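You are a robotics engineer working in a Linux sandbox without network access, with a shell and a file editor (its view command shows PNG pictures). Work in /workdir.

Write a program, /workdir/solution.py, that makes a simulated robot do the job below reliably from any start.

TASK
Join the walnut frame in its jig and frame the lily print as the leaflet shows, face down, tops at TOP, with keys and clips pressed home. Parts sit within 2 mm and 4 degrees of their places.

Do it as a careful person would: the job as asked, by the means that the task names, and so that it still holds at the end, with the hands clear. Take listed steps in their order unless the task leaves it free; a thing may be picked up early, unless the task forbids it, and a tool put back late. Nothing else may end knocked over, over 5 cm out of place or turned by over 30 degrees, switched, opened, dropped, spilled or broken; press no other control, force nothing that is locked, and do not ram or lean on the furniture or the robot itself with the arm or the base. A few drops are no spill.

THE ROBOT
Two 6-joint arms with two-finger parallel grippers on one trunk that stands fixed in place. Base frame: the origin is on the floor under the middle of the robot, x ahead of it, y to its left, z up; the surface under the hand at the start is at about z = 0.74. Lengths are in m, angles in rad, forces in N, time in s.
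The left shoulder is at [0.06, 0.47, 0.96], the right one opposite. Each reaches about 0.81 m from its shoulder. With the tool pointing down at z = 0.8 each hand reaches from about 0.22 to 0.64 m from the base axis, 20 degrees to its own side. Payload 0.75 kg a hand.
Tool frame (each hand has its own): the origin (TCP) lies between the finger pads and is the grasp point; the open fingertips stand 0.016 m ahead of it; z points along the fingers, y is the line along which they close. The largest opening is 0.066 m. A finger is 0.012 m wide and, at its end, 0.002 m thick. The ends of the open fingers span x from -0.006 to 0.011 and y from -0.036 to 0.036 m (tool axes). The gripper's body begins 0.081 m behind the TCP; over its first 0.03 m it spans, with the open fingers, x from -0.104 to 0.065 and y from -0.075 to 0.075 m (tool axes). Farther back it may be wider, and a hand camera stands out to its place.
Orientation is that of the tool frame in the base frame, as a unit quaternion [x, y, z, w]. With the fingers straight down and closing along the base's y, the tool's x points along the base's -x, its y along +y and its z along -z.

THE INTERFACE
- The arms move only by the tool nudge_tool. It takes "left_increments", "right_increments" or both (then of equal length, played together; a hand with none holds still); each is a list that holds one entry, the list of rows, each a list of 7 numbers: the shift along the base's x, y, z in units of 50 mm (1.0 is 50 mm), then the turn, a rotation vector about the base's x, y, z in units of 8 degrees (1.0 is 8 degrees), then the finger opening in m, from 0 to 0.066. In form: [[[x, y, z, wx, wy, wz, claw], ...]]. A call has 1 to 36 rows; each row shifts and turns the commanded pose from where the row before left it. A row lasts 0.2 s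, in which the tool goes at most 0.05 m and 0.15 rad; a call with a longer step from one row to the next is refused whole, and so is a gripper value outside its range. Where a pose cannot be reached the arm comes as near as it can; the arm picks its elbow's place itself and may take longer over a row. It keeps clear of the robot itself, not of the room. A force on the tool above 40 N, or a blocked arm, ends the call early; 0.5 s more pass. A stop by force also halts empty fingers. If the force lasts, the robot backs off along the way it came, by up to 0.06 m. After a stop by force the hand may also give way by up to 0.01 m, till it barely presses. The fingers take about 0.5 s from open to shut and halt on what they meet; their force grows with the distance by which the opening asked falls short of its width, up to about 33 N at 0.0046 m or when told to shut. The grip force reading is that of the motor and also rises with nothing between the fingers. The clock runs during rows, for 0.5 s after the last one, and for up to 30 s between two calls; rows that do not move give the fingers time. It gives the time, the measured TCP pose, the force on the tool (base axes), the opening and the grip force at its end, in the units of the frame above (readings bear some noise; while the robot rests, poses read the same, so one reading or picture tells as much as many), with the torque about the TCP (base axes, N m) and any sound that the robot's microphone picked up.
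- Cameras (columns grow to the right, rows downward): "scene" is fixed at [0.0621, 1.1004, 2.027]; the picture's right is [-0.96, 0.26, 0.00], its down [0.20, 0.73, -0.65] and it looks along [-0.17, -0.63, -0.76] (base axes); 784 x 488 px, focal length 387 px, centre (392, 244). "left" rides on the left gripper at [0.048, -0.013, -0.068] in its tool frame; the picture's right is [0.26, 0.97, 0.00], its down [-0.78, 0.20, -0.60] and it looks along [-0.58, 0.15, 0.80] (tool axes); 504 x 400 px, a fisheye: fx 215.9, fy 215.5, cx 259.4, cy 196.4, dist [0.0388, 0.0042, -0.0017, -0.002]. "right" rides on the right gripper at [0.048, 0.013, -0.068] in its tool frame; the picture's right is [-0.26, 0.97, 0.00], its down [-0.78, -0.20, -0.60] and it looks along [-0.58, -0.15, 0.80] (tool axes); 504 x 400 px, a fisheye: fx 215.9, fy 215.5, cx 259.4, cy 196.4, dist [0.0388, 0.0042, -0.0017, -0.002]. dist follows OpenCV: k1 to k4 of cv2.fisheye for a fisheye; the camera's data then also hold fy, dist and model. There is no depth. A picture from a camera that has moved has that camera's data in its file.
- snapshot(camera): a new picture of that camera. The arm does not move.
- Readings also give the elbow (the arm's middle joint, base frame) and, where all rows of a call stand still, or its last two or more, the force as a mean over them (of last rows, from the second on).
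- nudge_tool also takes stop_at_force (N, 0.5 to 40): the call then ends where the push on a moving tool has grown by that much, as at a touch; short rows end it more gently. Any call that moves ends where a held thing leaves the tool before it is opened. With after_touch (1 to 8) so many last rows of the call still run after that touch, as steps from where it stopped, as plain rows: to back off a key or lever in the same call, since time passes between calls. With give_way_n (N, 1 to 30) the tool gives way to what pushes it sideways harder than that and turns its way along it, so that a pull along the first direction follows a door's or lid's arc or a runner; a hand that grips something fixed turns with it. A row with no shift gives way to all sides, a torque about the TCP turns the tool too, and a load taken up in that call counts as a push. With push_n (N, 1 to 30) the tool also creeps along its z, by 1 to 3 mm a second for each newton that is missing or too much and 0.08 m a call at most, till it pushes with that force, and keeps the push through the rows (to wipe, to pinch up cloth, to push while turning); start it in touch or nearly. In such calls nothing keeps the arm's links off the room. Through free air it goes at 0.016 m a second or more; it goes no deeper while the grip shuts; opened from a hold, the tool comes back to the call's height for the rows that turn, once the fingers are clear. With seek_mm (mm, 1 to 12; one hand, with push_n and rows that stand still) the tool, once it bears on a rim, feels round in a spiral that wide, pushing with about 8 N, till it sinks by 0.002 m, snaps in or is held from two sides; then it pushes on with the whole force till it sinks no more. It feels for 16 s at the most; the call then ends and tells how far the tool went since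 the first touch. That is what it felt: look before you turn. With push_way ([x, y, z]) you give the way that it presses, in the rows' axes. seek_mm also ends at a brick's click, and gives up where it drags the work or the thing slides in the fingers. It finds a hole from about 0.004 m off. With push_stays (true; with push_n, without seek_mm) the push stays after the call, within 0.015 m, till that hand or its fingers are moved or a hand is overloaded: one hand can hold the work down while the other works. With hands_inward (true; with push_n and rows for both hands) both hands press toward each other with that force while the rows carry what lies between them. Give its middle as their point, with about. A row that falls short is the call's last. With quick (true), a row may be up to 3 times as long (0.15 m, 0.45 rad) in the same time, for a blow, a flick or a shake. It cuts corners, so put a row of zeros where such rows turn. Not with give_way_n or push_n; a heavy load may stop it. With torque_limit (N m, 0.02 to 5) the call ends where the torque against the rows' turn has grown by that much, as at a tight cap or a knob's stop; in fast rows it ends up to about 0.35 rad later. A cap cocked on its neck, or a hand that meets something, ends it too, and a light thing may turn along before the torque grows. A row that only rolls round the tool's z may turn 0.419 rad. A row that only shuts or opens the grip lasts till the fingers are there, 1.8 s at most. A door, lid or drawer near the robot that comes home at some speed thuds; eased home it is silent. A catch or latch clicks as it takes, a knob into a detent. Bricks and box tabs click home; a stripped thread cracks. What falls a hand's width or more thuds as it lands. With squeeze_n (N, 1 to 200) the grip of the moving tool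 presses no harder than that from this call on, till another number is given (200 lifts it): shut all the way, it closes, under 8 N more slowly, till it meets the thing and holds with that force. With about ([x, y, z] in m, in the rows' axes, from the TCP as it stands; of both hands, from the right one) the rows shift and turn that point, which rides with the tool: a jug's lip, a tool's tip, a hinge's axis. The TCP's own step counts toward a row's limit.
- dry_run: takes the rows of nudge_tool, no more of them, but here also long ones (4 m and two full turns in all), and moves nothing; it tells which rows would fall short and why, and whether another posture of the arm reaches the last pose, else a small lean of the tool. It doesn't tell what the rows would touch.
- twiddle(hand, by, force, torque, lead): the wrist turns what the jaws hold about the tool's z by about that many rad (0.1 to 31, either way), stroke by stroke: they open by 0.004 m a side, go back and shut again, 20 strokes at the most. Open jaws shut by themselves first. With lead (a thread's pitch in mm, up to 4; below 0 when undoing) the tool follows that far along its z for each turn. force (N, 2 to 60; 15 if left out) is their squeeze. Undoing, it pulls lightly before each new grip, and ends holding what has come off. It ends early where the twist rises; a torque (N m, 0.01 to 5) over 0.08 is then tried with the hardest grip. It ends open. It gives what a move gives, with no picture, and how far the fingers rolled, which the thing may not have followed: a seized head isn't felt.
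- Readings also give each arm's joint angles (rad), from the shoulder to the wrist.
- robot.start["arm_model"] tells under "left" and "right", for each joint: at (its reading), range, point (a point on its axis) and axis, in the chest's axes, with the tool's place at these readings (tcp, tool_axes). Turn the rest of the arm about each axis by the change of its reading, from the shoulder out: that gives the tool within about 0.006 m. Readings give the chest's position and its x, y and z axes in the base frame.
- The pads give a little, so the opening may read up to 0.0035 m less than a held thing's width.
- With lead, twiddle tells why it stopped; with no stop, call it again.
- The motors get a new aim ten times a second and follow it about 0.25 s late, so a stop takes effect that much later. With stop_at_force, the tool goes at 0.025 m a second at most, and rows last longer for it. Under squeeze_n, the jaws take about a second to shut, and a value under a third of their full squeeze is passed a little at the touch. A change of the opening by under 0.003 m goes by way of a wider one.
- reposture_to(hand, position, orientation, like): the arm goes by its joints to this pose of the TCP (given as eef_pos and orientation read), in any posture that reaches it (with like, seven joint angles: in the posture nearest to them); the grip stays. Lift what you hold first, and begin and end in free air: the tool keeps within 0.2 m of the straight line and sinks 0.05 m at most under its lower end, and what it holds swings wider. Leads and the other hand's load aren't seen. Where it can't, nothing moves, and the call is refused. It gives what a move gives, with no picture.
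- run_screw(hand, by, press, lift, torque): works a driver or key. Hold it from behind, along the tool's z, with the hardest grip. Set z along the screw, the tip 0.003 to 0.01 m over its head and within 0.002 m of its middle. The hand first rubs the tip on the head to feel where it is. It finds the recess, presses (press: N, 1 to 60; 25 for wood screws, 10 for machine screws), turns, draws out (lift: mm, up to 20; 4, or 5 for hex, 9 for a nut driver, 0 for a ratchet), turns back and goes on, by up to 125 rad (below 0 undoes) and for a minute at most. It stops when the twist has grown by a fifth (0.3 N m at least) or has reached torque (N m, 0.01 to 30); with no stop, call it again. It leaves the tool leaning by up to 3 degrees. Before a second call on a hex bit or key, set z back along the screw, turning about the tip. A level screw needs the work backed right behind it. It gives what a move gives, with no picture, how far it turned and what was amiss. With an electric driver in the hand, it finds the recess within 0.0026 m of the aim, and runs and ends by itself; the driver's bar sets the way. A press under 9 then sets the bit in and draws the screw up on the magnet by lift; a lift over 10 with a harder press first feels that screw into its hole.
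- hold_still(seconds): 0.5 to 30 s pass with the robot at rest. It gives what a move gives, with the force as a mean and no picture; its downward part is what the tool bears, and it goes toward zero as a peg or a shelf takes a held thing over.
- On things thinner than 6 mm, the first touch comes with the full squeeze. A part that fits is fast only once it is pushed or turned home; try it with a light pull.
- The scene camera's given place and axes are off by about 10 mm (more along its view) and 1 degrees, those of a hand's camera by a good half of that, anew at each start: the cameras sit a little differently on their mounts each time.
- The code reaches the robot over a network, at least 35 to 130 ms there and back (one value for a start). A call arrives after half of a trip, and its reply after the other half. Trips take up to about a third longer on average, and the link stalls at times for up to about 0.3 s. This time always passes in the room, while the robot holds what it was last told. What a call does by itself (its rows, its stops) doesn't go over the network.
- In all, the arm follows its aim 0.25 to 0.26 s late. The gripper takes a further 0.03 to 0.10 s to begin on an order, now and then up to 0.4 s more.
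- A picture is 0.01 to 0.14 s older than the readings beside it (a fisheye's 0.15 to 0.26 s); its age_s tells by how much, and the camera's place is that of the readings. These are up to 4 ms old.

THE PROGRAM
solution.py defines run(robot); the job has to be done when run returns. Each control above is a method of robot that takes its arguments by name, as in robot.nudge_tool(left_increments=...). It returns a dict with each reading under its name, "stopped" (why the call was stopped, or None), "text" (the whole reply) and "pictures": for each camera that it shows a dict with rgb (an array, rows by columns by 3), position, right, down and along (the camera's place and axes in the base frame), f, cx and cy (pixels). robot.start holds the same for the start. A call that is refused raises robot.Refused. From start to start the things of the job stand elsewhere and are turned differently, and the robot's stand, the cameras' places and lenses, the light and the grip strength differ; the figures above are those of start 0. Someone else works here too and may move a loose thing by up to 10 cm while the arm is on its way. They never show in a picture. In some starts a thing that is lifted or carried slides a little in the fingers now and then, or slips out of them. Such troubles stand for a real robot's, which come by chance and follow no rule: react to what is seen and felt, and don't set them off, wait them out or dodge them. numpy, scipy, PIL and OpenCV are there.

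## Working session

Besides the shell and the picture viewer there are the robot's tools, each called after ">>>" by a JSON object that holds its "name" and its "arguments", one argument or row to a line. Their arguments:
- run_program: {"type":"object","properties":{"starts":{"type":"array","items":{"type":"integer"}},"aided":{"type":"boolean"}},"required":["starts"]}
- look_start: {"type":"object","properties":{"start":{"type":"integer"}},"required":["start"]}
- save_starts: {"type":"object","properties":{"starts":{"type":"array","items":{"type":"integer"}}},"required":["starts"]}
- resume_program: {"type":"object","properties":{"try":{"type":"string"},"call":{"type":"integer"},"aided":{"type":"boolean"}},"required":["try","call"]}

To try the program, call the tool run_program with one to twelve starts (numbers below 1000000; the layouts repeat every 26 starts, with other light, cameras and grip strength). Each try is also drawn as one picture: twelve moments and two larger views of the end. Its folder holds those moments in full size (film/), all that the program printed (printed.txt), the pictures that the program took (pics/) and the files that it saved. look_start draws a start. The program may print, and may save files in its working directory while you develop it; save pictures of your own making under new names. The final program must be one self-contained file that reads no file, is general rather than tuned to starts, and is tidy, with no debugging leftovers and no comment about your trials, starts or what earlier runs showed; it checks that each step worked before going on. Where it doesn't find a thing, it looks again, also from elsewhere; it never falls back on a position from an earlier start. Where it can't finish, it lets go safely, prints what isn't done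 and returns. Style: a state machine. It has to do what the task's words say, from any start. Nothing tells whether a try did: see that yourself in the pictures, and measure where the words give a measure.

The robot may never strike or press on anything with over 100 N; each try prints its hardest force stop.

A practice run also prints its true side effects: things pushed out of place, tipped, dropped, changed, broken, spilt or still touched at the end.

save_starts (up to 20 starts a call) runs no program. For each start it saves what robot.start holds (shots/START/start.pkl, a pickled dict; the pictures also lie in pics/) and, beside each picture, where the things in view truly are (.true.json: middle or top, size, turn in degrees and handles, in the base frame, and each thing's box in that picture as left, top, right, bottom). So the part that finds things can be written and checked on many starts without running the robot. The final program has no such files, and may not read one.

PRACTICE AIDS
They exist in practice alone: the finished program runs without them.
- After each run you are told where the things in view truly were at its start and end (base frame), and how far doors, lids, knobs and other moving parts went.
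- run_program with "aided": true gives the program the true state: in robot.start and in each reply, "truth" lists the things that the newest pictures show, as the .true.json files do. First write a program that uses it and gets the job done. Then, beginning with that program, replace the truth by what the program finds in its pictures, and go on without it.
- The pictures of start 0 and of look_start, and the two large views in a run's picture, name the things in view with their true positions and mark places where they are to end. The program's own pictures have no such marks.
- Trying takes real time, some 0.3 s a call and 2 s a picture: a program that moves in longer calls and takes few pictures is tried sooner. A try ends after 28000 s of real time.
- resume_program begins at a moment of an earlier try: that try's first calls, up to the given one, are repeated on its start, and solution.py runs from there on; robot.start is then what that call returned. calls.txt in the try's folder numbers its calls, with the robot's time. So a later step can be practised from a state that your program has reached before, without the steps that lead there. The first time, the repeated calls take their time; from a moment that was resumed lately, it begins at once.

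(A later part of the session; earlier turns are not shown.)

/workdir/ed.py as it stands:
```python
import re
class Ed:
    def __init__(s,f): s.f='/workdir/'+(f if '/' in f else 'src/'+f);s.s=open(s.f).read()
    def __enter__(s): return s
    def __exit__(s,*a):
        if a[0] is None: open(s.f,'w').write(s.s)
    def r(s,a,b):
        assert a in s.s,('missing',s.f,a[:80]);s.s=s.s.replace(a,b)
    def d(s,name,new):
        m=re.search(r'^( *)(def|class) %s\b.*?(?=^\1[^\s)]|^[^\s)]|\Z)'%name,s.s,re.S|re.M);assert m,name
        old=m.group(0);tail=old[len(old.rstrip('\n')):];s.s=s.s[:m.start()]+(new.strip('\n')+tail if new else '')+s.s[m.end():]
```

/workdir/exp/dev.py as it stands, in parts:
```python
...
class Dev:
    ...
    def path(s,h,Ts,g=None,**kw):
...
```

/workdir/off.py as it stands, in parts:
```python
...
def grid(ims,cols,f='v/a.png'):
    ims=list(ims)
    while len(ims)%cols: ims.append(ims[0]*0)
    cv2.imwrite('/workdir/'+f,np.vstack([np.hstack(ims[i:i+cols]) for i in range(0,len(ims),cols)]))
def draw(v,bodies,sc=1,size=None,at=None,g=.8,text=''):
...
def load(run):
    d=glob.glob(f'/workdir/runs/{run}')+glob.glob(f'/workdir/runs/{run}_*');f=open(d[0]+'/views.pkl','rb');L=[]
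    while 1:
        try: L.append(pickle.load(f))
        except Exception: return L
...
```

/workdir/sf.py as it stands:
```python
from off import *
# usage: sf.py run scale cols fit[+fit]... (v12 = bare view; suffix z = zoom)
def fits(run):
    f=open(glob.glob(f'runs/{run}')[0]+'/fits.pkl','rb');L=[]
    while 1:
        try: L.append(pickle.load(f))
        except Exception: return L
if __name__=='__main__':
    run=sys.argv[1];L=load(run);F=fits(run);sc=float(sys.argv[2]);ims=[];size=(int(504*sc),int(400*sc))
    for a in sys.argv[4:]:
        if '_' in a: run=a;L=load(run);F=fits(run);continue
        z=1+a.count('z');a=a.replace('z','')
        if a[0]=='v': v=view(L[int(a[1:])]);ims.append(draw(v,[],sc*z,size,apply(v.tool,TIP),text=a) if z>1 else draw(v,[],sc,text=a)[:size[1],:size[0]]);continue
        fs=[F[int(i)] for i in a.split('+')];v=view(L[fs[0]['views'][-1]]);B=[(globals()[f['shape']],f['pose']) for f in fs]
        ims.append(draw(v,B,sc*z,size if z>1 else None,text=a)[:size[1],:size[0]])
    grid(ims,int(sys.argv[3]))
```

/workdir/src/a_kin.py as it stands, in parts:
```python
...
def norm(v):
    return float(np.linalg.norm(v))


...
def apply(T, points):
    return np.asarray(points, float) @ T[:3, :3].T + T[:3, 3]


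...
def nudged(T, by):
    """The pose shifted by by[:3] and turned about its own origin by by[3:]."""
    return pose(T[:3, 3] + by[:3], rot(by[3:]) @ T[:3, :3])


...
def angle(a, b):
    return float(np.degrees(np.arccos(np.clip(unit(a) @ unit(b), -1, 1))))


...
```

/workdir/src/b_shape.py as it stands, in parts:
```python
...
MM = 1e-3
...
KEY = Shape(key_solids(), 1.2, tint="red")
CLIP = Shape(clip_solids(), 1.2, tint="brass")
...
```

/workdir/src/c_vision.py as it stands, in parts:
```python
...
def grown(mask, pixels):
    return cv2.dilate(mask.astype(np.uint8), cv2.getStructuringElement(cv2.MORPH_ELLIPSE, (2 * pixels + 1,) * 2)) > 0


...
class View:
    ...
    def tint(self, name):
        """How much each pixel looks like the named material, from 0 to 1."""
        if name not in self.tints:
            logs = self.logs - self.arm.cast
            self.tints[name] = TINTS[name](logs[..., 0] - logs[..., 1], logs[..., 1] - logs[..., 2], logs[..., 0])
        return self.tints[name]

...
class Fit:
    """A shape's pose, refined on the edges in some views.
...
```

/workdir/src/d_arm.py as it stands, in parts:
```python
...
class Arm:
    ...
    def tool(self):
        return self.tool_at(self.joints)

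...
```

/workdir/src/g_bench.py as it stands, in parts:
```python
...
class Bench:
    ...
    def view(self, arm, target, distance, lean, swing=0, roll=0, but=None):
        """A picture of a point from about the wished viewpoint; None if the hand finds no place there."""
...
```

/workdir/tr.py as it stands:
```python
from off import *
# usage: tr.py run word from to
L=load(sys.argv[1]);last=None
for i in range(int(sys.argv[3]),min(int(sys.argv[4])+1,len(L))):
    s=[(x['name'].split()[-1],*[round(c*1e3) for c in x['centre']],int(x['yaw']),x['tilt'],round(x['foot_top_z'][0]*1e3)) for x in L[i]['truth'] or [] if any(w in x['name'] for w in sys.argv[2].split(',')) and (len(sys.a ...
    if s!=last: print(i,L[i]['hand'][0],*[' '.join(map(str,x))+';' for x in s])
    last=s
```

```bash
cd /workdir && grep -v "track_jig\|    (" runs/026_start0/log.txt | cut -c1-150 | head -150
```

```text
 688 c466 v-1 RESUMED 688.7 688.2
 706 c473 v2   f0 small CLIP 0.61 443 [-6.9 0.3 -1.3|-1.8 -0.5 0.5]
 706 c473 v2 PLAN CLIP (423.8 272.8 758.3 y0.5 t1.9) left cost 1.35 w 13/19 lean 10>12 seat 12 0.5s
 712 c476 v3   f1 pick CLIP 0.45 150 [-0.8 -0.7 0.0|0.8 0.6 1.0]
 716 c479 v3   grip 13.0
 723 c483 v4   f2 track_load CLIP 0.72 91 [-0.7 -0.5 1.3|2.0 4.4 0.7]
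 723 c483 v4   f4 track_socket None 0.58 24 [-1.0 0.2 -0.0|0.0 -0.0 0.0]
 731 c490 v5   f5 track_load CLIP 0.64 67 [-4.3 -0.5 -10.9|3.1 11.4 -2.2]
 731 c490 v5   misfit [2.1 -2.7 -5.5|-10.9 2.6 -2.2]
 760 c510 v5   touch -8.17
 763 c512 v5 CHECKPOINT 8 512
 781 c519 v8   f6 small CLIP 0.69 441 [7.5 -1.5 -3.5|-1.4 -1.8 159.0]
 781 c519 v8 PLAN CLIP (456.3 306.5 759.3 y159.0 t1.6) left cost 1.46 w 13/29 lean 19>18 seat 11 0.3s
 787 c522 v9   f7 pick CLIP 0.58 102 [0.4 -0.8 -0.0|-1.7 0.6 2.5]
 792 c525 v9   grip 12.7
 802 c529 v10   f8 track_load CLIP 0.77 58 [-0.6 0.3 -9.3|-3.2 -1.6 0.8]
 802 c529 v10   f10 track_socket None 0.52 24 [0.1 0.1 -0.0|0.0 -0.0 0.0]
 811 c537 v11   f11 track_load CLIP 0.74 55 [-0.3 0.1 -0.7|-0.4 -0.2 -0.2]
 811 c537 v11   misfit [-1.3 2.2 -4.1|-0.2 -0.1 -0.3]
 815 c541 v11 TEXT None heard: snap
 841 c560 v11   touch 1.52
 843 c561 v11 SETBACK a clip is not home ['secure', 'w', 'run']
 856 c569 v14   f12 small CLIP 0.61 430 [-6.5 0.5 -2.3|-0.2 -0.2 -3.3]
 856 c569 v14 PLAN CLIP (332.8 -65.8 779.7 y-3.3 t0.3) right cost 0.53 w 7/23 lean 0>0 seat 11 0.7s
 862 c572 v15   f13 pick CLIP 0.66 153 [0.0 -1.2 -0.0|-0.2 1.2 -0.8]
 868 c576 v15   grip 6.8
 870 c577 v15 TEXT None heard: pop
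 871 c579 v16   f14 track_load CLIP 0.66 64 [3.6 -0.9 -9.7|-0.2 -21.1 -0.3]
 871 c579 v16   f16 track_socket None 0.8 24 [-0.3 -0.5 0.0|-0.0 -0.0 -0.0]
 882 c588 v17   f17 track_load CLIP 0.6 49 [1.1 -0.5 -6.3|2.5 -8.5 -0.4]
 882 c588 v17   misfit [-0.0 -2.0 -8.3|2.5 -8.2 -0.3]
 907 c610 v17   touch -10.29
 910 c612 v17 CHECKPOINT 9 612
 925 c619 v20   f18 small CLIP 0.57 433 [-2.8 -6.9 1.9|-9.3 15.3 67.7]
 925 c619 v20 PLAN CLIP (466.0 143.8 756.7 y68.3 t16.8) left cost 2.58 w 7/17 lean 13>13 seat (424.6 -26.3 787.3 y-76.9 t17.0) 5.1s
 936 c622 v21   f19 pick CLIP 0.49 153 [-1.4 0.3 0.1|-0.6 -0.6 -0.3]
 942 c626 v21   grip 10.4
 945 c628 v21 SETBACK the fingers did not close on a part as expected ['pick', 'fetch', 'pick']
 960 c636 v24   f20 small CLIP 0.61 436 [-7.8 0.8 -0.5|-2.1 -0.7 -0.3]
 960 c636 v24 PLAN CLIP (423.9 222.4 757.9 y-0.3 t2.2) left cost 2.56 w 13/29 lean 10>21 seat (435.2 -35.0 787.3 y178.1 t17.0) 6.7s
 972 c639 v25   f21 pick CLIP 0.53 155 [-1.1 -0.3 -0.0|1.2 2.0 1.6]
 980 c645 v25   grip 13.0
 989 c649 v26   f22 track_load CLIP 0.66 76 [-0.4 -0.8 2.2|11.3 2.1 1.5]
 999 c657 v26   settle 7 [ 1.  -0.7  1.5]
1017 c666 v29   f24 small CLIP 0.59 437 [8.9 8.2 -2.3|12.0 -131.5 -113.7]
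1017 c666 v29 PLAN CLIP (436.1 -26.9 785.9 y-170.2 t98.3) left cost 5.36 w 13/23 lean 50>50 seat (417.8 -36.3 787.2 y13.5 t17.0) 2.3s
1036 c673 v32   f25 small CLIP 0.6 452 [9.3 -1.1 -0.5|12.1 -135.8 -110.7]
1036 c673 v32 PLAN CLIP (436.7 -27.4 784.9 y-171.1 t101.8) right cost 2.42 w 31/37 lean 6>8 seat (425.3 -78.0 786.1 y103.5 t100.0) 0.4s
1046 c677 v33   f26 pick CLIP 0.62 125 [-1.1 -0.7 0.1|-1.2 0.3 0.7]
1050 c680 v33   grip 30.0
1063 c685 v34   f27 track_load CLIP 0.66 128 [0.2 0.2 -1.5|5.0 -4.3 -1.6]
1083 c694 v37   f29 small CLIP 0.65 447 [1.7 -7.6 -0.4|66.7 87.8 73.3]
1083 c694 v37 PLAN CLIP (427.8 -78.8 785.0 y104.4 t99.2) right cost 1.7 w 31/37 lean 1>1 seat (424.7 -114.5 786.2 y103.4 t100.0) 0.3s
1090 c697 v38   f30 pick CLIP 0.65 145 [-1.5 -0.3 -0.0|0.0 0.5 0.1]
1096 c701 v38   grip 29.7
1100 c704 v39   f31 track_load CLIP 0.62 129 [-0.1 0.1 -0.1|-4.1 -2.0 2.2]
1120 c713 v42   f33 small CLIP 0.63 450 [0.9 -8.0 -1.5|69.0 85.3 71.2]
1120 c713 v42 PLAN CLIP (424.6 -114.2 784.4 y101.2 t99.4) right cost 1.74 w 31/35 lean 1>1 seat (425.4 -61.5 786.1 y-76.6 t100.0) 0.3s
1125 c716 v43   f34 pick CLIP 0.63 146 [-0.1 -0.8 -0.2|-0.3 -0.2 0.2]
1132 c721 v43   grip 29.9
1142 c725 v44   f35 track_load CLIP 0.61 120 [-0.4 0.3 0.1|-1.5 1.0 0.2]
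1161 c734 v47   f37 small CLIP 0.58 461 [1.8 9.0 -1.3|82.8 -68.9 -56.0]
1161 c734 v47 PLAN CLIP (427.3 -60.0 784.9 y-79.3 t101.3) right cost 1.37 w 31/35 lean 2>1 seat (425.8 -60.7 786.2 y-76.7 t100.0) 0.5s
1168 c737 v48   f38 pick CLIP 0.64 145 [-1.1 -0.3 -0.1|-0.2 3.5 2.6]
1173 c740 v48   grip 29.9
1177 c743 v49   f39 track_load CLIP 0.64 120 [-0.5 0.1 0.1|2.6 -6.1 -1.8]
1199 c754 v52   f41 small CLIP 0.56 450 [1.5 7.9 -0.9|83.8 -63.5 -55.5]
1199 c754 v52 PLAN CLIP (426.3 -61.0 785.6 y-75.3 t99.2) right cost 4.66 w 13/23 lean 45>56 seat (433.3 -67.6 787.2 y-166.6 t17.0) 3.2s
1208 c757 v53   f42 pick CLIP 0.61 138 [2.7 0.2 -0.2|0.6 -0.1 0.7]
1213 c760 v53   grip 13.0
1222 c764 v54   f43 track_load CLIP 0.75 51 [0.2 -1.5 2.1|17.8 10.0 9.4]
1232 c772 v54   settle 7 [1.8 1.2 6.2]
1247 c780 v57   f45 small CLIP 0.64 435 [9.6 2.3 -6.7|25.3 -0.0 -168.6]
1247 c780 v57 PLAN CLIP (437.5 -64.5 786.1 y-170.1 t17.0) right cost 0.39 w 7/23 lean 11>6 seat 14 0.3s
1254 c783 v58   f46 pick CLIP 0.67 153 [-1.3 -0.7 0.1|-0.1 -1.6 -0.1]
1259 c786 v58   grip 6.8
1266 c790 v59   f47 track_load CLIP 0.62 56 [-0.3 -1.4 2.5|-4.4 -3.9 0.8]
1266 c790 v59   f49 track_socket None 0.75 24 [0.7 -0.1 -0.0|-0.0 0.0 0.0]
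1275 c799 v60   f50 track_load CLIP 0.64 51 [0.0 0.3 -1.7|4.0 2.5 -0.2]
1275 c799 v60   misfit [0.3 -0.7 -0.1|2.4 -4.0 -0.3]
1277 c800 v60 TEXT None heard: snap
1295 c813 v60   touch 0.49
1298 c815 v60 CHECKPOINT 10 815
1313 c822 v63   f51 small CLIP 0.55 434 [-1.0 -8.5 0.7|-7.3 17.5 63.4]
1313 c822 v63 PLAN CLIP (466.8 143.7 756.9 y64.4 t18.0) left cost 3.7 w 13/29 lean 18>18 seat (429.2 -43.1 787.3 y118.4 t17.0) 5.4s
1323 c825 v64   f52 pick CLIP 0.48 146 [-1.7 0.0 0.0|-0.3 -1.6 0.4]
1327 c828 v64   grip 12.9
1334 c832 v65   f53 track_load CLIP 0.57 79 [-0.1 0.5 4.3|19.0 -35.4 14.7]
1334 c832 v65 SETBACK the left arm cannot reach that far ['line', 'set_down', 'place']
1336 c835 v65 SETBACK the left arm finds no way ['go', 'hover', 'set_down']
1348 c841 v66   f55 track_load CLIP 0.56 96 [0.5 -0.7 1.9|-13.3 -18.5 -7.7]
1348 c841 v66 SETBACK the left arm cannot reach that far ['line', 'set_down', 'place']
1361 c847 v67   f57 track_load CLIP 0.68 106 [-0.1 -0.1 -3.1|4.2 5.9 1.0]
1371 c855 v67   settle 7 [ 0.9 -1.4  3.1]
1390 c864 v70   f59 small CLIP 0.65 439 [9.8 10.0 -4.5|18.2 -129.4 -112.0]
1390 c864 v70 PLAN CLIP (438.0 -25.1 785.2 y-165.6 t98.5) left cost 7.71 w 13/17 lean 45>56 seat (426.9 -42.4 787.2 y88.0 t17.0) 1.8s
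1407 c871 v73   f60 small CLIP 0.59 418 [8.2 -0.8 0.9|18.0 -135.0 -106.5]
1407 c871 v73 PLAN CLIP (437.6 -26.0 785.5 y-166.2 t103.7) right cost 1.75 w 31/37 lean 5>8 seat (425.9 -77.4 786.1 y103.0 t100.0) 0.5s
1417 c875 v74   f61 pick CLIP 0.6 124 [0.2 -0.6 0.0|-1.2 0.1 1.9]
1422 c878 v74   grip 30.0
1435 c883 v75   f62 track_load CLIP 0.6 105 [0.0 0.3 0.6|-4.5 8.8 0.9]
1454 c892 v78   f64 small CLIP 0.63 457 [4.0 -8.2 -1.4|67.9 86.0 71.5]
1454 c892 v78 PLAN CLIP (430.1 -77.8 785.0 y102.0 t99.2) right cost 1.65 w 31/37 lean 2>1 seat (424.6 -113.2 786.1 y103.6 t100.0) 0.3s
1462 c895 v79   f65 pick CLIP 0.63 146 [-1.2 0.1 -0.1|-0.3 0.5 0.5]
1468 c900 v79   grip 30.0
1473 c903 v80   f66 track_load CLIP 0.68 131 [-1.3 0.1 1.4|-6.4 19.3 0.8]
1494 c912 v83   f68 small CLIP 0.64 453 [3.8 -7.3 -1.3|68.4 86.3 71.8]
1494 c912 v83 PLAN CLIP (426.9 -113.7 784.4 y102.3 t99.6) right cost 2.02 w 31/37 lean 1>1 seat (424.0 -61.1 786.1 y-76.9 t100.0) 0.3s
1499 c915 v84   f69 pick CLIP 0.63 146 [0.5 -0.6 -0.1|-0.2 -0.8 0.3]
1504 c918 v84   grip 29.9
1513 c922 v85   f70 track_load CLIP 0.58 120 [0.2 0.4 -2.1|-1.3 -1.7 -0.0]
1533 c931 v88   f72 small CLIP 0.38 383 [0.4 3.5 4.6|58.0 -95.1 -26.5]
1533 c931 v88 PLAN CLIP (423.8 -65.3 790.0 y-93.7 t109.8) left cost 3.79 w 31/35 lean 36>17 seat (417.5 -39.2 786.1 y42.9 t100.0) 0.2s
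1549 c938 v91   f73 small CLIP 0.53 464 [4.0 10.9 -9.4|85.5 -64.2 -58.6]
1549 c938 v91 PLAN CLIP (425.5 -61.6 784.9 y-77.1 t100.1) right cost 5.23 w 31/35 lean 4>1 seat (423.9 -61.2 786.1 y-77.1 t100.0) 0.3s
1562 c942 v92   f74 pick CLIP 0.63 146 [-1.2 1.5 -0.1|-1.1 2.5 -0.0]
1568 c946 v92   grip 29.6
1572 c949 v93   f75 track_load CLIP 0.61 118 [-1.1 0.0 -0.4|2.8 -5.3 -1.3]
1596 c962 v96   f77 small CLIP 0.57 452 [1.2 8.3 -1.6|82.9 -62.5 -56.2]
1596 c962 v96 PLAN CLIP (426.1 -60.5 785.4 y-75.2 t97.9) right cost 5.79 w 13/17 lean 50>50 seat (425.9 -77.7 787.1 y102.7 t17.0) 3.1s
1605 c965 v97   f78 pick CLIP 0.65 133 [3.8 -0.1 -0.3|-0.3 -0.8 -0.2]
1612 c970 v97   grip 13.1
1621 c974 v98   f79 track_load CLIP 0.79 66 [-1.2 0.3 0.3|4.8 -24.4 6.4]
1642 c983 v101   f81 small CLIP 0.52 418 [2.8 -8.5 -1.2|-15.9 10.6 103.1]
1642 c983 v101 PLAN CLIP (428.6 -78.5 786.1 y103.7 t16.6) right cost 1.8 w 13/29 lean 25>18 seat 13 0.3s
1650 c986 v102   f82 pick CLIP 0.66 152 [-0.7 -0.3 0.0|-0.7 -1.2 0.5]
1654 c989 v102   grip 13.0
1667 c994 v103   f83 track_load CLIP 0.69 51 [-0.3 -1.3 -4.2|19.6 0.3 -0.5]
1667 c994 v103   f85 track_socket None 0.79 24 [0.1 0.2 0.0|0.0 0.0 -0.0]
1667 c994 v103 SETBACK the right arm cannot reach that far ['line', 'plug', 'place']
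1669 c996 v103 SETBACK the right arm cannot reach that far ['line', 'hover', 'plug']
1673 c1001 v104   f86 track_load CLIP 0.68 66 [-0.1 -0.5 -1.0|3.0 -3.1 1.6]
1691 c1010 v107   f88 small CLIP 0.42 401 [-0.1 20.6 -3.2|36.7 -166.0 -34.2]
1691 c1010 v107 SETBACK there is no way to take hold of a part ['plan', '_p', 'fetch']
1705 c1018 v110   f89 small CLIP 0.63 442 [8.9 0.6 4.4|25.4 -125.4 -108.0]
1705 c1018 v110 PLAN CLIP (425.6 -52.2 785.6 y-158.6 t98.8) right cost 1.34 w 31/35 lean 2>1 seat (424.3 -113.4 786.2 y103.3 t100.0) 0.4s
1712 c1021 v111   f90 pick CLIP 0.52 146 [-0.9 -1.3 -0.1|-1.8 -0.6 0.5]
1719 c1026 v111   grip 29.5
1731 c1031 v112   f91 track_load CLIP 0.7 122 [-1.7 0.0 1.3|-6.5 19.0 1.3]
1756 c1044 v115   f93 small CLIP 0.65 448 [4.0 -7.1 -2.6|67.7 86.5 71.9]
1756 c1044 v115 PLAN CLIP (427.3 -110.8 784.5 y102.6 t99.3) right cost 2.22 w 31/37 lean 2>1 seat (422.9 -113.3 786.2 y102.9 t100.0) 0.2s
1763 c1047 v116   f94 pick CLIP 0.68 146 [-1.2 -0.2 -0.0|-0.4 0.2 0.4]
1768 c1050 v116   grip 29.7
1772 c1053 v117   f95 track_load CLIP 0.64 129 [1.4 0.5 0.1|-3.7 -2.0 2.0]
1792 c1062 v120   f97 small CLIP 0.65 449 [1.2 -8.0 -0.8|68.6 85.1 70.7]
1792 c1062 v120 PLAN CLIP (424.8 -113.1 784.7 y100.9 t99.2) right cost 1.87 w 31/35 lean 2>1 seat (424.2 -61.1 786.2 y-76.9 t100.0) 0.3s
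1797 c1065 v121   f98 pick CLIP 0.62 146 [-0.5 -0.6 -0.1|-0.3 -0.0 -0.0]
1803 c1069 v121   grip 30.0
1812 c1073 v122   f99 track_load CLIP 0.59 122 [-0.6 0.2 -0.1|-2.8 1.0 0.2]
1825 c1077 v122 END 10
```

```bash
cd /workdir && python3 sf.py 026_start0 0.75 4 1zzz 2zzz 5zzz 8zzz 11zzz 14zzz 22zzz 43zzz 47zzz 50zzz 53zzz 55zzz 79zzz 83zzz 18zzz 19zzz; python3 tr.py 026_start0 clip 3 18 j
```

```text
3 l
4 l clip 415 18 810 178 1 800;
5 l clip 428 18 790 177 7 780;
6 l clip 425 17 786 -171 34 775;
10 l clip 338 -51 811 -93 2 802; clip 425 17 786 -171 34 775;
11 l clip 338 -64 792 -94 2 782; clip 425 17 786 -171 34 775;
12 r clip 339 -65 783 -94 0 774; clip 427 19 785 -179 0 775;
15 r clip 339 -65 783 -94 0 774;
16 r clip 342 -65 810 -92 1 800;
17 r clip 337 -66 792 -92 20 777;
18 l clip 337 -78 786 111 100 779;
```

View /workdir/v/a.png

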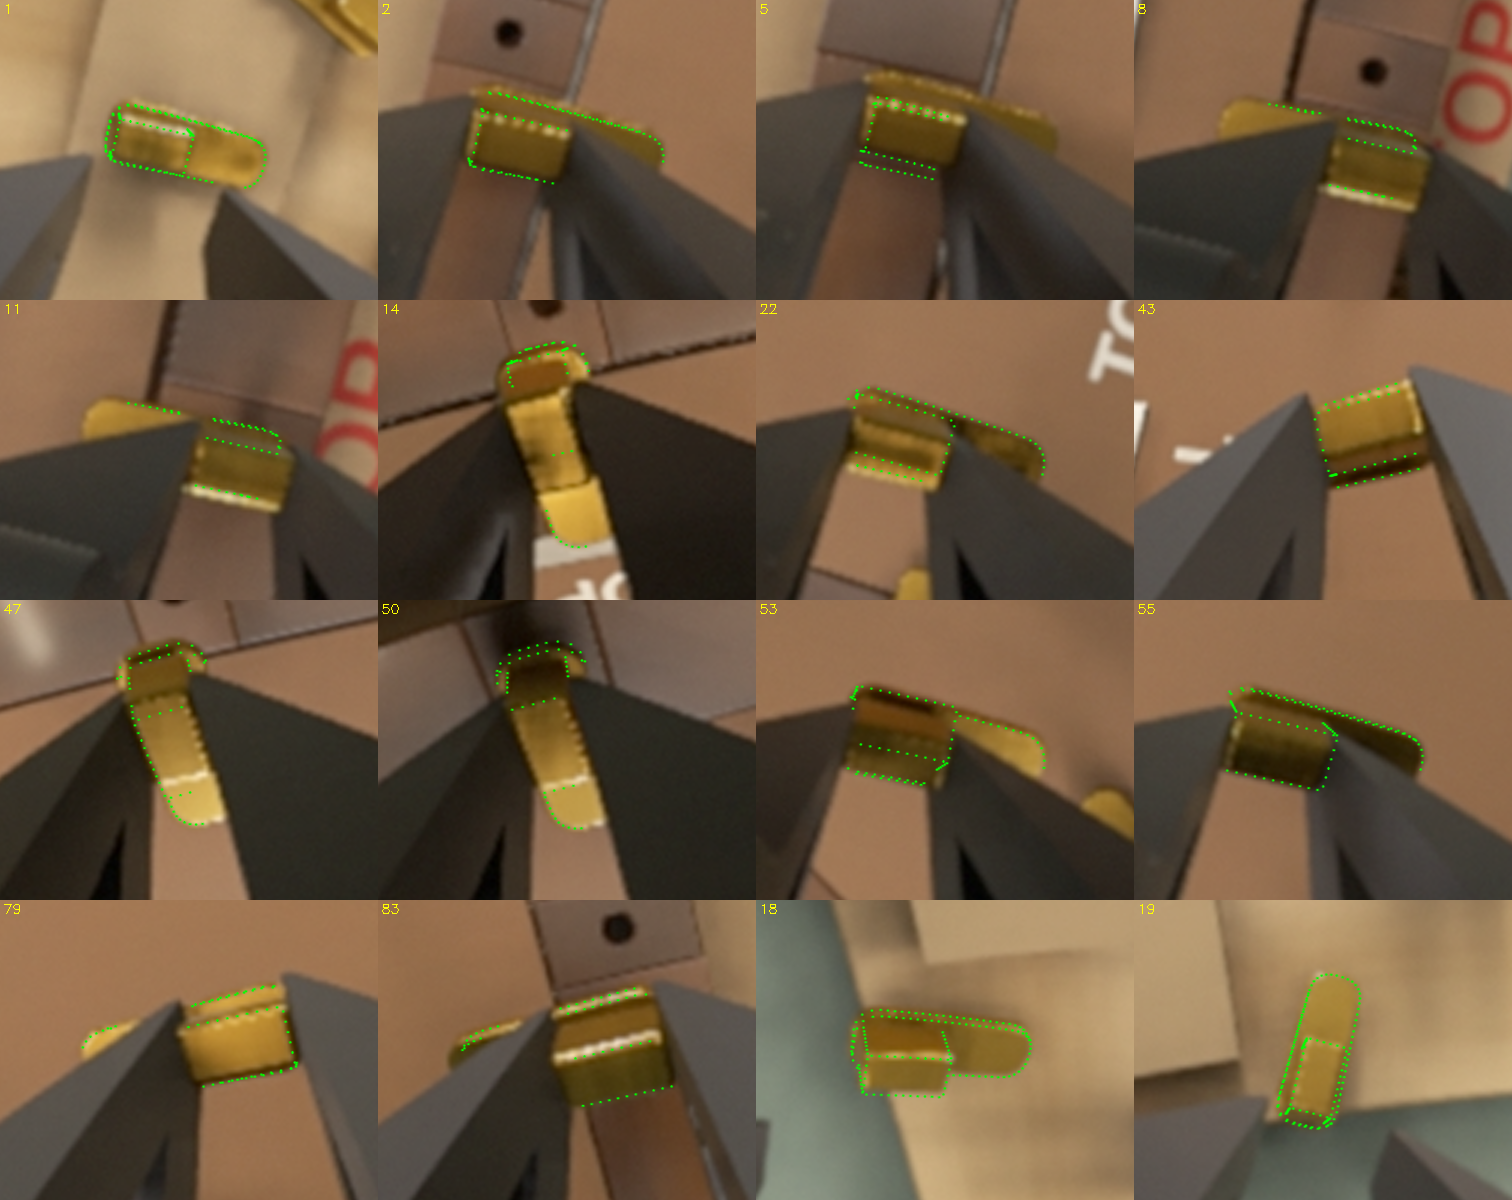

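```bash
cd /workdir && awk '($1=="push" && ($2>=484 && $2<=496 || $2>=530 && $2<=545 || $2>=795 && $2<=803|| $2>=552 && $2<=560))' runs/026_start0/res.txt | cut -c1-130; grep -B3 "^push 487\|^push 486" runs/026_start0/res.txt | head -5; cat > t40.py <<'EOF'
from sf import *
L=load('026_start0');F=fits('026_start0');ims=[]
for i in (2,5,8,11,14,22,43,47,50,53,55,79,83,27,31,57):
    f=F[i];v=view(L[f['views'][-1]]);v.rgb=(v.rgb*.6+v.tint('brass')[...,None]*np.array([0,60,100])).astype(np.uint8)
    ims.append(draw(v,[(CLIP,f['guess'])],3,(378,250),text=i))
grid(ims,4)
EOF
python3 t40.py
```

```text
push 488 [0.8 -0.9 5.4|-0.1 -0.1 -0.2] 0.0 [-7.3 11.   3. ]
push 489 [1.3 -1.5 5.3|-0.2 -0.6 -0.0] 0.8 [ 0.8 -1.2 11. ]
push 491 [0.3 -0.7 9.9|-0.2 -0.1 -0.1] 0.0 [-0.5 -0.8 12.6]
push 492 [0.7 -1.0 10.0|-0.2 -0.2 -0.0] 3.5 [-7.9 12.7 10.6]
push 493 [0.8 -1.2 10.0|-0.5 -0.4 -0.2] 7.1 [-2.3  3.1 12.1]
push 494 [1.0 -1.5 10.1|-0.1 -0.3 0.0] 10.6 [-0.3  0.3 14.2]
push 533 [-0.4 0.2 4.9|-0.2 -0.1 -0.2] 0.0 [ 1. -2.  4.]
push 534 [0.1 -0.2 1.1|-0.1 0.1 -0.2] 0.0 [-6.  10.4  2.9]
push 535 [0.3 -0.4 0.7|-0.2 0.0 -0.2] 0.2 [ 4.8 -6.3  0.9]
push 536 [-0.8 2.0 -3.4|0.2 0.1 -0.2] 0.8 [ 3.3 -5.6 -1.5]
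push 538 [-0.4 0.0 7.0|-0.3 -0.1 0.1] 0.0 [ 1.4 -4.6  4.9]
push 539 [-0.3 -0.5 4.4|-0.2 -0.2 -0.4] 0.8 [-8.1 12.9  2.1]
push 540 [0.7 -1.5 2.7|-0.5 -0.2 -0.1] 2.0 [1.1 0.2 3.6]
push 541 [0.4 -1.2 1.4|-0.4 -0.4 -0.3] 3.9 [ 2.1 -2.1  6.8]
push 542 [0.4 -1.2 1.4|-0.3 -0.3 -0.2] 5.1 [-2.   4.2  8.1]
push 543 [0.5 -1.2 1.4|-0.5 -0.1 -0.1] 6.3 [-3.4  7.5  7.5]
push 544 [0.5 -1.3 1.4|-0.3 -0.3 -0.2] 7.5 [-8.  13.8  9.1]
push 545 [0.5 -1.2 1.4|-0.4 -0.1 -0.2] 8.6 [ 1.2 -1.9  8.3]
push 555 [0.3 -0.5 21.7|-0.1 0.1 -0.3] 0.0 [-1.  -2.5  3.4]
push 556 [-0.1 -0.2 16.6|-0.2 -0.0 -0.0] 0.0 [0.7 1.4 4.6]
push 557 [0.1 -0.2 13.7|-0.2 -0.0 -0.0] 0.0 [-0.3 -1.6  9.9]
push 558 [0.2 -0.0 13.6|-0.1 -0.1 0.1] 2.6 [-0.5 -0.6 19.2]
push 559 [0.3 -0.1 13.6|0.1 0.1 0.1] 8.5 [-3.4 -5.8 20. ]
push 560 [0.2 0.1 13.5|0.2 -0.1 0.2] 14.5 [ 0.1  1.8 25.5]
push 796 [0.4 -0.6 3.6|-0.0 -0.1 -0.1] 0.0 [-3.5 -3.1  4.7]
push 797 [0.5 -0.1 1.7|0.0 -0.2 -0.1] 0.0 [-3.3 -3.9  5.8]
push 798 [0.6 -0.0 1.6|0.0 -0.2 -0.1] 2.1 [-9.3 -7.   5.7]
push 800 [0.0 0.4 9.4|0.1 -0.2 -0.0] 0.0 [ 2.7  1.6 12.4]
push 801 [-0.1 0.3 9.3|0.1 -0.2 -0.0] 4.3 [-11.3  -7.8  12.1]
push 802 [0.0 0.5 9.2|0.1 -0.2 0.0] 9.3 [-12.1  -9.4  17.8]
```

View /workdir/v/a.png

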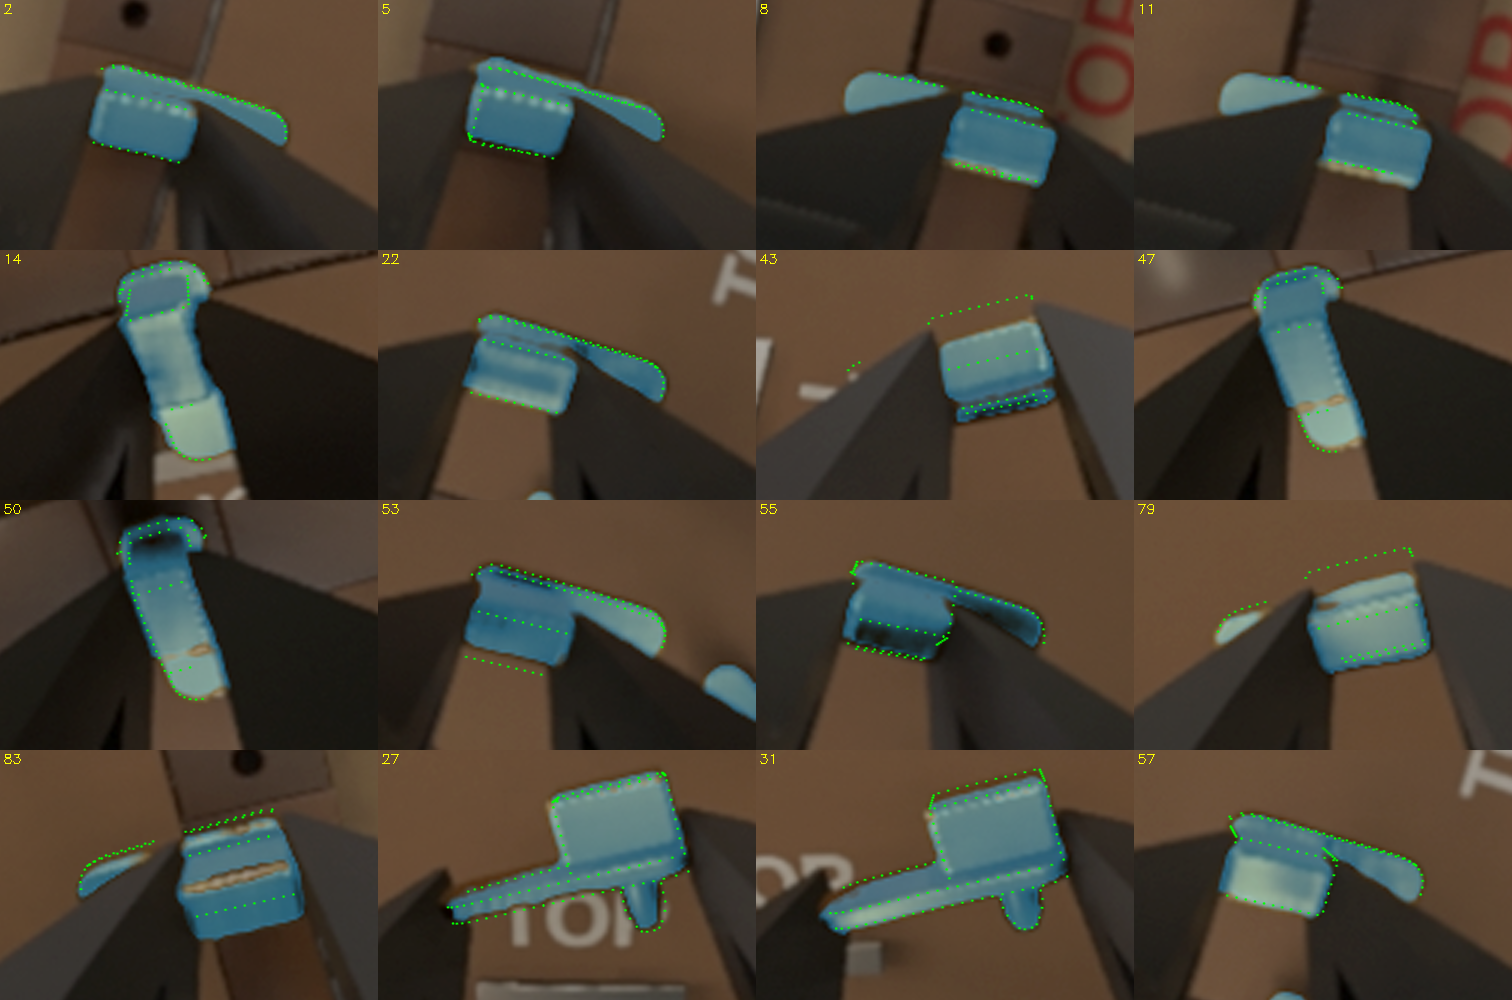

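```bash
cd /workdir && cat > /tmp/p.py <<'EOF'
import sys;sys.path.insert(0,'/workdir')
from ed import *
with Ed('c_vision.py') as e:
    e.r('''    def compare(self, earlier):''','''    def overlap(self, shape, T):
        """How well a small part's silhouette agrees with the patch of its tint, from 0 to 1."""
        cover = self.cover([(shape, T)])
        drawn, seen = cover * self.clear, self.tint(shape.tint) * grown(cover, 12) * self.clear
        return float(np.minimum(drawn, seen).sum() / (np.maximum(drawn, seen).sum() + 10))

    def compare(self, earlier):''')
EOF
python3 /tmp/p.py; cat > t41.py <<'EOF'
from sf import *
for run,S,word in(('026_start0',CLIP,'clip'),('021_start0',KEY,'key')):
  L=load(run);F=fits(run);prev=None
  for i,f in enumerate(F):
    if f['who']=='track_load' and prev=='pick':
        v=view(L[f['views'][-1]]);g=f['guess']
        tr=min([x for x in v.e['truth'] if word in x['name']],key=lambda x:norm(x['centre']-g[:3,3]))
        def s(T): return '%s t%2.0f o%.2f'%(np.round((apply(T,S.middle)-tr['centre'])*1e3,1),angle(T[:3,2],Z),v.overlap(S,T))
        tight=Fit(S,g,[v],np.r_[.7*MM,.15*MM,.25*MM,np.radians([.2,.7,.2])],(5,4,3,2,1.5),tint=S.tint,axes=v.tool)
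        W=[Fit(S,nudged(g,np.r_[v.tool[:3,:3]@(x*MM,0,0),v.tool[:3,1]*p]),[v],np.r_[1.5*MM,.15*MM,.5*MM,np.radians([.2,2,.2])],(5,4,3,2,1.5),tint=S.tint,axes=v.tool) for x in(-4,0,4) for p in(-.3,0,.3)]
        w=max(W,key=lambda f:v.overlap(S,f.pose)+.3*f.score)
        print(i,'T%d'%tr['tilt'],'|',s(g),'|',s(tight.pose),'%.2f'%tight.score,'|',s(w.pose),'%.2f'%w.score)
    prev=f['who']
EOF
python3 t41.py
```

```text
2 T1 | [ 0.6 -1.5 -2.4] t 0 o0.92 | [ 0.2 -1.5 -2.4] t 0 o0.91 0.47 | [ 0.2 -1.6 -2. ] t 2 o0.90 0.53
8 T2 | [ 0.9 -1.4 -1.7] t 0 o0.84 | [ 0.9 -1.3 -1.6] t 1 o0.84 0.60 | [ 0.9 -1.4 -1.1] t 1 o0.83 0.66
14 T1 | [ 2.6 -2.6 -2.3] t 0 o0.95 | [ 2.3 -2.7 -2. ] t 0 o0.94 0.45 | [ 2.  -2.6 -1.5] t 0 o0.93 0.48
22 T16 | [ 1.4 -1.  -2.1] t17 o0.90 | [ 1.3 -1.4 -1.9] t17 o0.86 0.51 | [ 1.2 -1.5 -1.7] t18 o0.83 0.50
27 T96 | [ 0.5 -3.5 -1.8] t100 o0.83 | [ 1.1 -3.2 -1.5] t98 o0.86 0.48 | [ 1.  -3.2 -1.9] t96 o0.84 0.55
31 T100 | [ 0.  -3.3 -1.9] t100 o0.87 | [ 0.1 -3.2 -1.8] t100 o0.87 0.61 | [ 0.1 -3.2 -1.8] t100 o0.87 0.60
35 T100 | [ 0.8 -2.5 -2.1] t100 o0.89 | [ 0.4 -2.4 -1.9] t99 o0.91 0.57 | [ 0.5 -2.3 -1.8] t99 o0.91 0.58
39 T103 | [ 0.6 -2.9 -2.5] t100 o0.88 | [ 0.4 -2.7 -2.4] t100 o0.90 0.44 | [ 0.  -2.8 -2.6] t107 o0.90 0.55
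43 T19 | [ 0.2 -1.5  3.3] t17 o0.64 | [ 1.  -2.8  1.7] t17 o0.73 0.26 | [ 0.7 -2.6  2.6] t21 o0.84 0.66
47 T1 | [ 1.4 -2.3  0.1] t 0 o0.89 | [ 1.3 -2.8 -0. ] t 0 o0.87 0.57 | [ 1.3 -2.9  0. ] t 0 o0.87 0.58
53 T18 | [ 2.1 -1.4 -1.1] t17 o0.81 | [ 1.6 -1.8 -1.3] t17 o0.77 0.34 | [ 1.8 -1.4 -0.9] t21 o0.87 0.55
62 T94 | [-0.9 -3.1 -2.1] t100 o0.77 | [-0.4 -2.9 -2.3] t101 o0.85 0.37 | [ 0.4 -2.8 -2.1] t92 o0.81 0.49
66 T100 | [ 0.3 -3.  -1.6] t100 o0.86 | [ 0.4 -2.8 -1.6] t99 o0.86 0.54 | [ 0.3 -2.8 -1.7] t98 o0.86 0.56
70 T103 | [ 0.7 -2.9  0.2] t100 o0.80 | [ 1.7 -2.8 -0.2] t100 o0.88 0.49 | [ 1.3 -2.7 -0.7] t107 o0.88 0.48
75 T102 | [ 1.3 -2.4 -2.7] t100 o0.86 | [ 0.8 -2.3 -2.7] t100 o0.90 0.49 | [ 0.3 -2.3 -3. ] t107 o0.89 0.55
79 T30 | [ 3.8 -2.4 -0.4] t17 o0.65 | [ 3.1 -2.8 -1.1] t17 o0.79 0.30 | [ 2.3 -3.  -1.1] t26 o0.91 0.74
83 T16 | [ 1.5 -2.  -2.6] t 0 o0.54 | [ 1.5 -3.  -2.9] t 1 o0.67 0.38 | [ 1.4 -3.4 -2.5] t18 o0.79 0.56
91 T98 | [ 0.8 -2.3 -1.1] t100 o0.87 | [ 0.7 -2.2 -1. ] t99 o0.87 0.54 | [ 0.6 -2.2 -1.2] t98 o0.87 0.55
95 T100 | [-0.8 -3.2 -2.1] t100 o0.82 | [ 0.6 -2.8 -2.1] t99 o0.88 0.59 | [ 0.6 -2.8 -2. ] t99 o0.87 0.59
99 T100 | [ 1.2 -2.3 -1.8] t100 o0.86 | [ 0.6 -2.3 -1.7] t99 o0.90 0.49 | [ 0.2 -2.3 -2. ] t103 o0.89 0.55
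2 T1 | [ 2.1 -2.7 -2.6] t 1 o0.88 | [ 2.  -2.3 -2.6] t 1 o0.92 0.63 | [ 2.  -2.2 -2.6] t 1 o0.92 0.63
18 T2 | [ 1.6 -1.8 -2.1] t 1 o0.83 | [ 1.4 -1.7 -2.1] t 1 o0.85 0.53 | [ 1.4 -1.7 -1.8] t 1 o0.86 0.55
24 T1 | [ 0.7 -3.1 -2.1] t 0 o0.95 | [ 0.8 -3.  -2. ] t 1 o0.95 0.79 | [ 0.9 -3.1 -1.8] t 1 o0.95 0.81
40 T0 | [-55.6  88.5 144.8] t60 o0.00 | [-56.3  87.  145. ] t59 o0.00 0.31 | [-56.7  84.8 145.6] t59 o0.00 0.34
```

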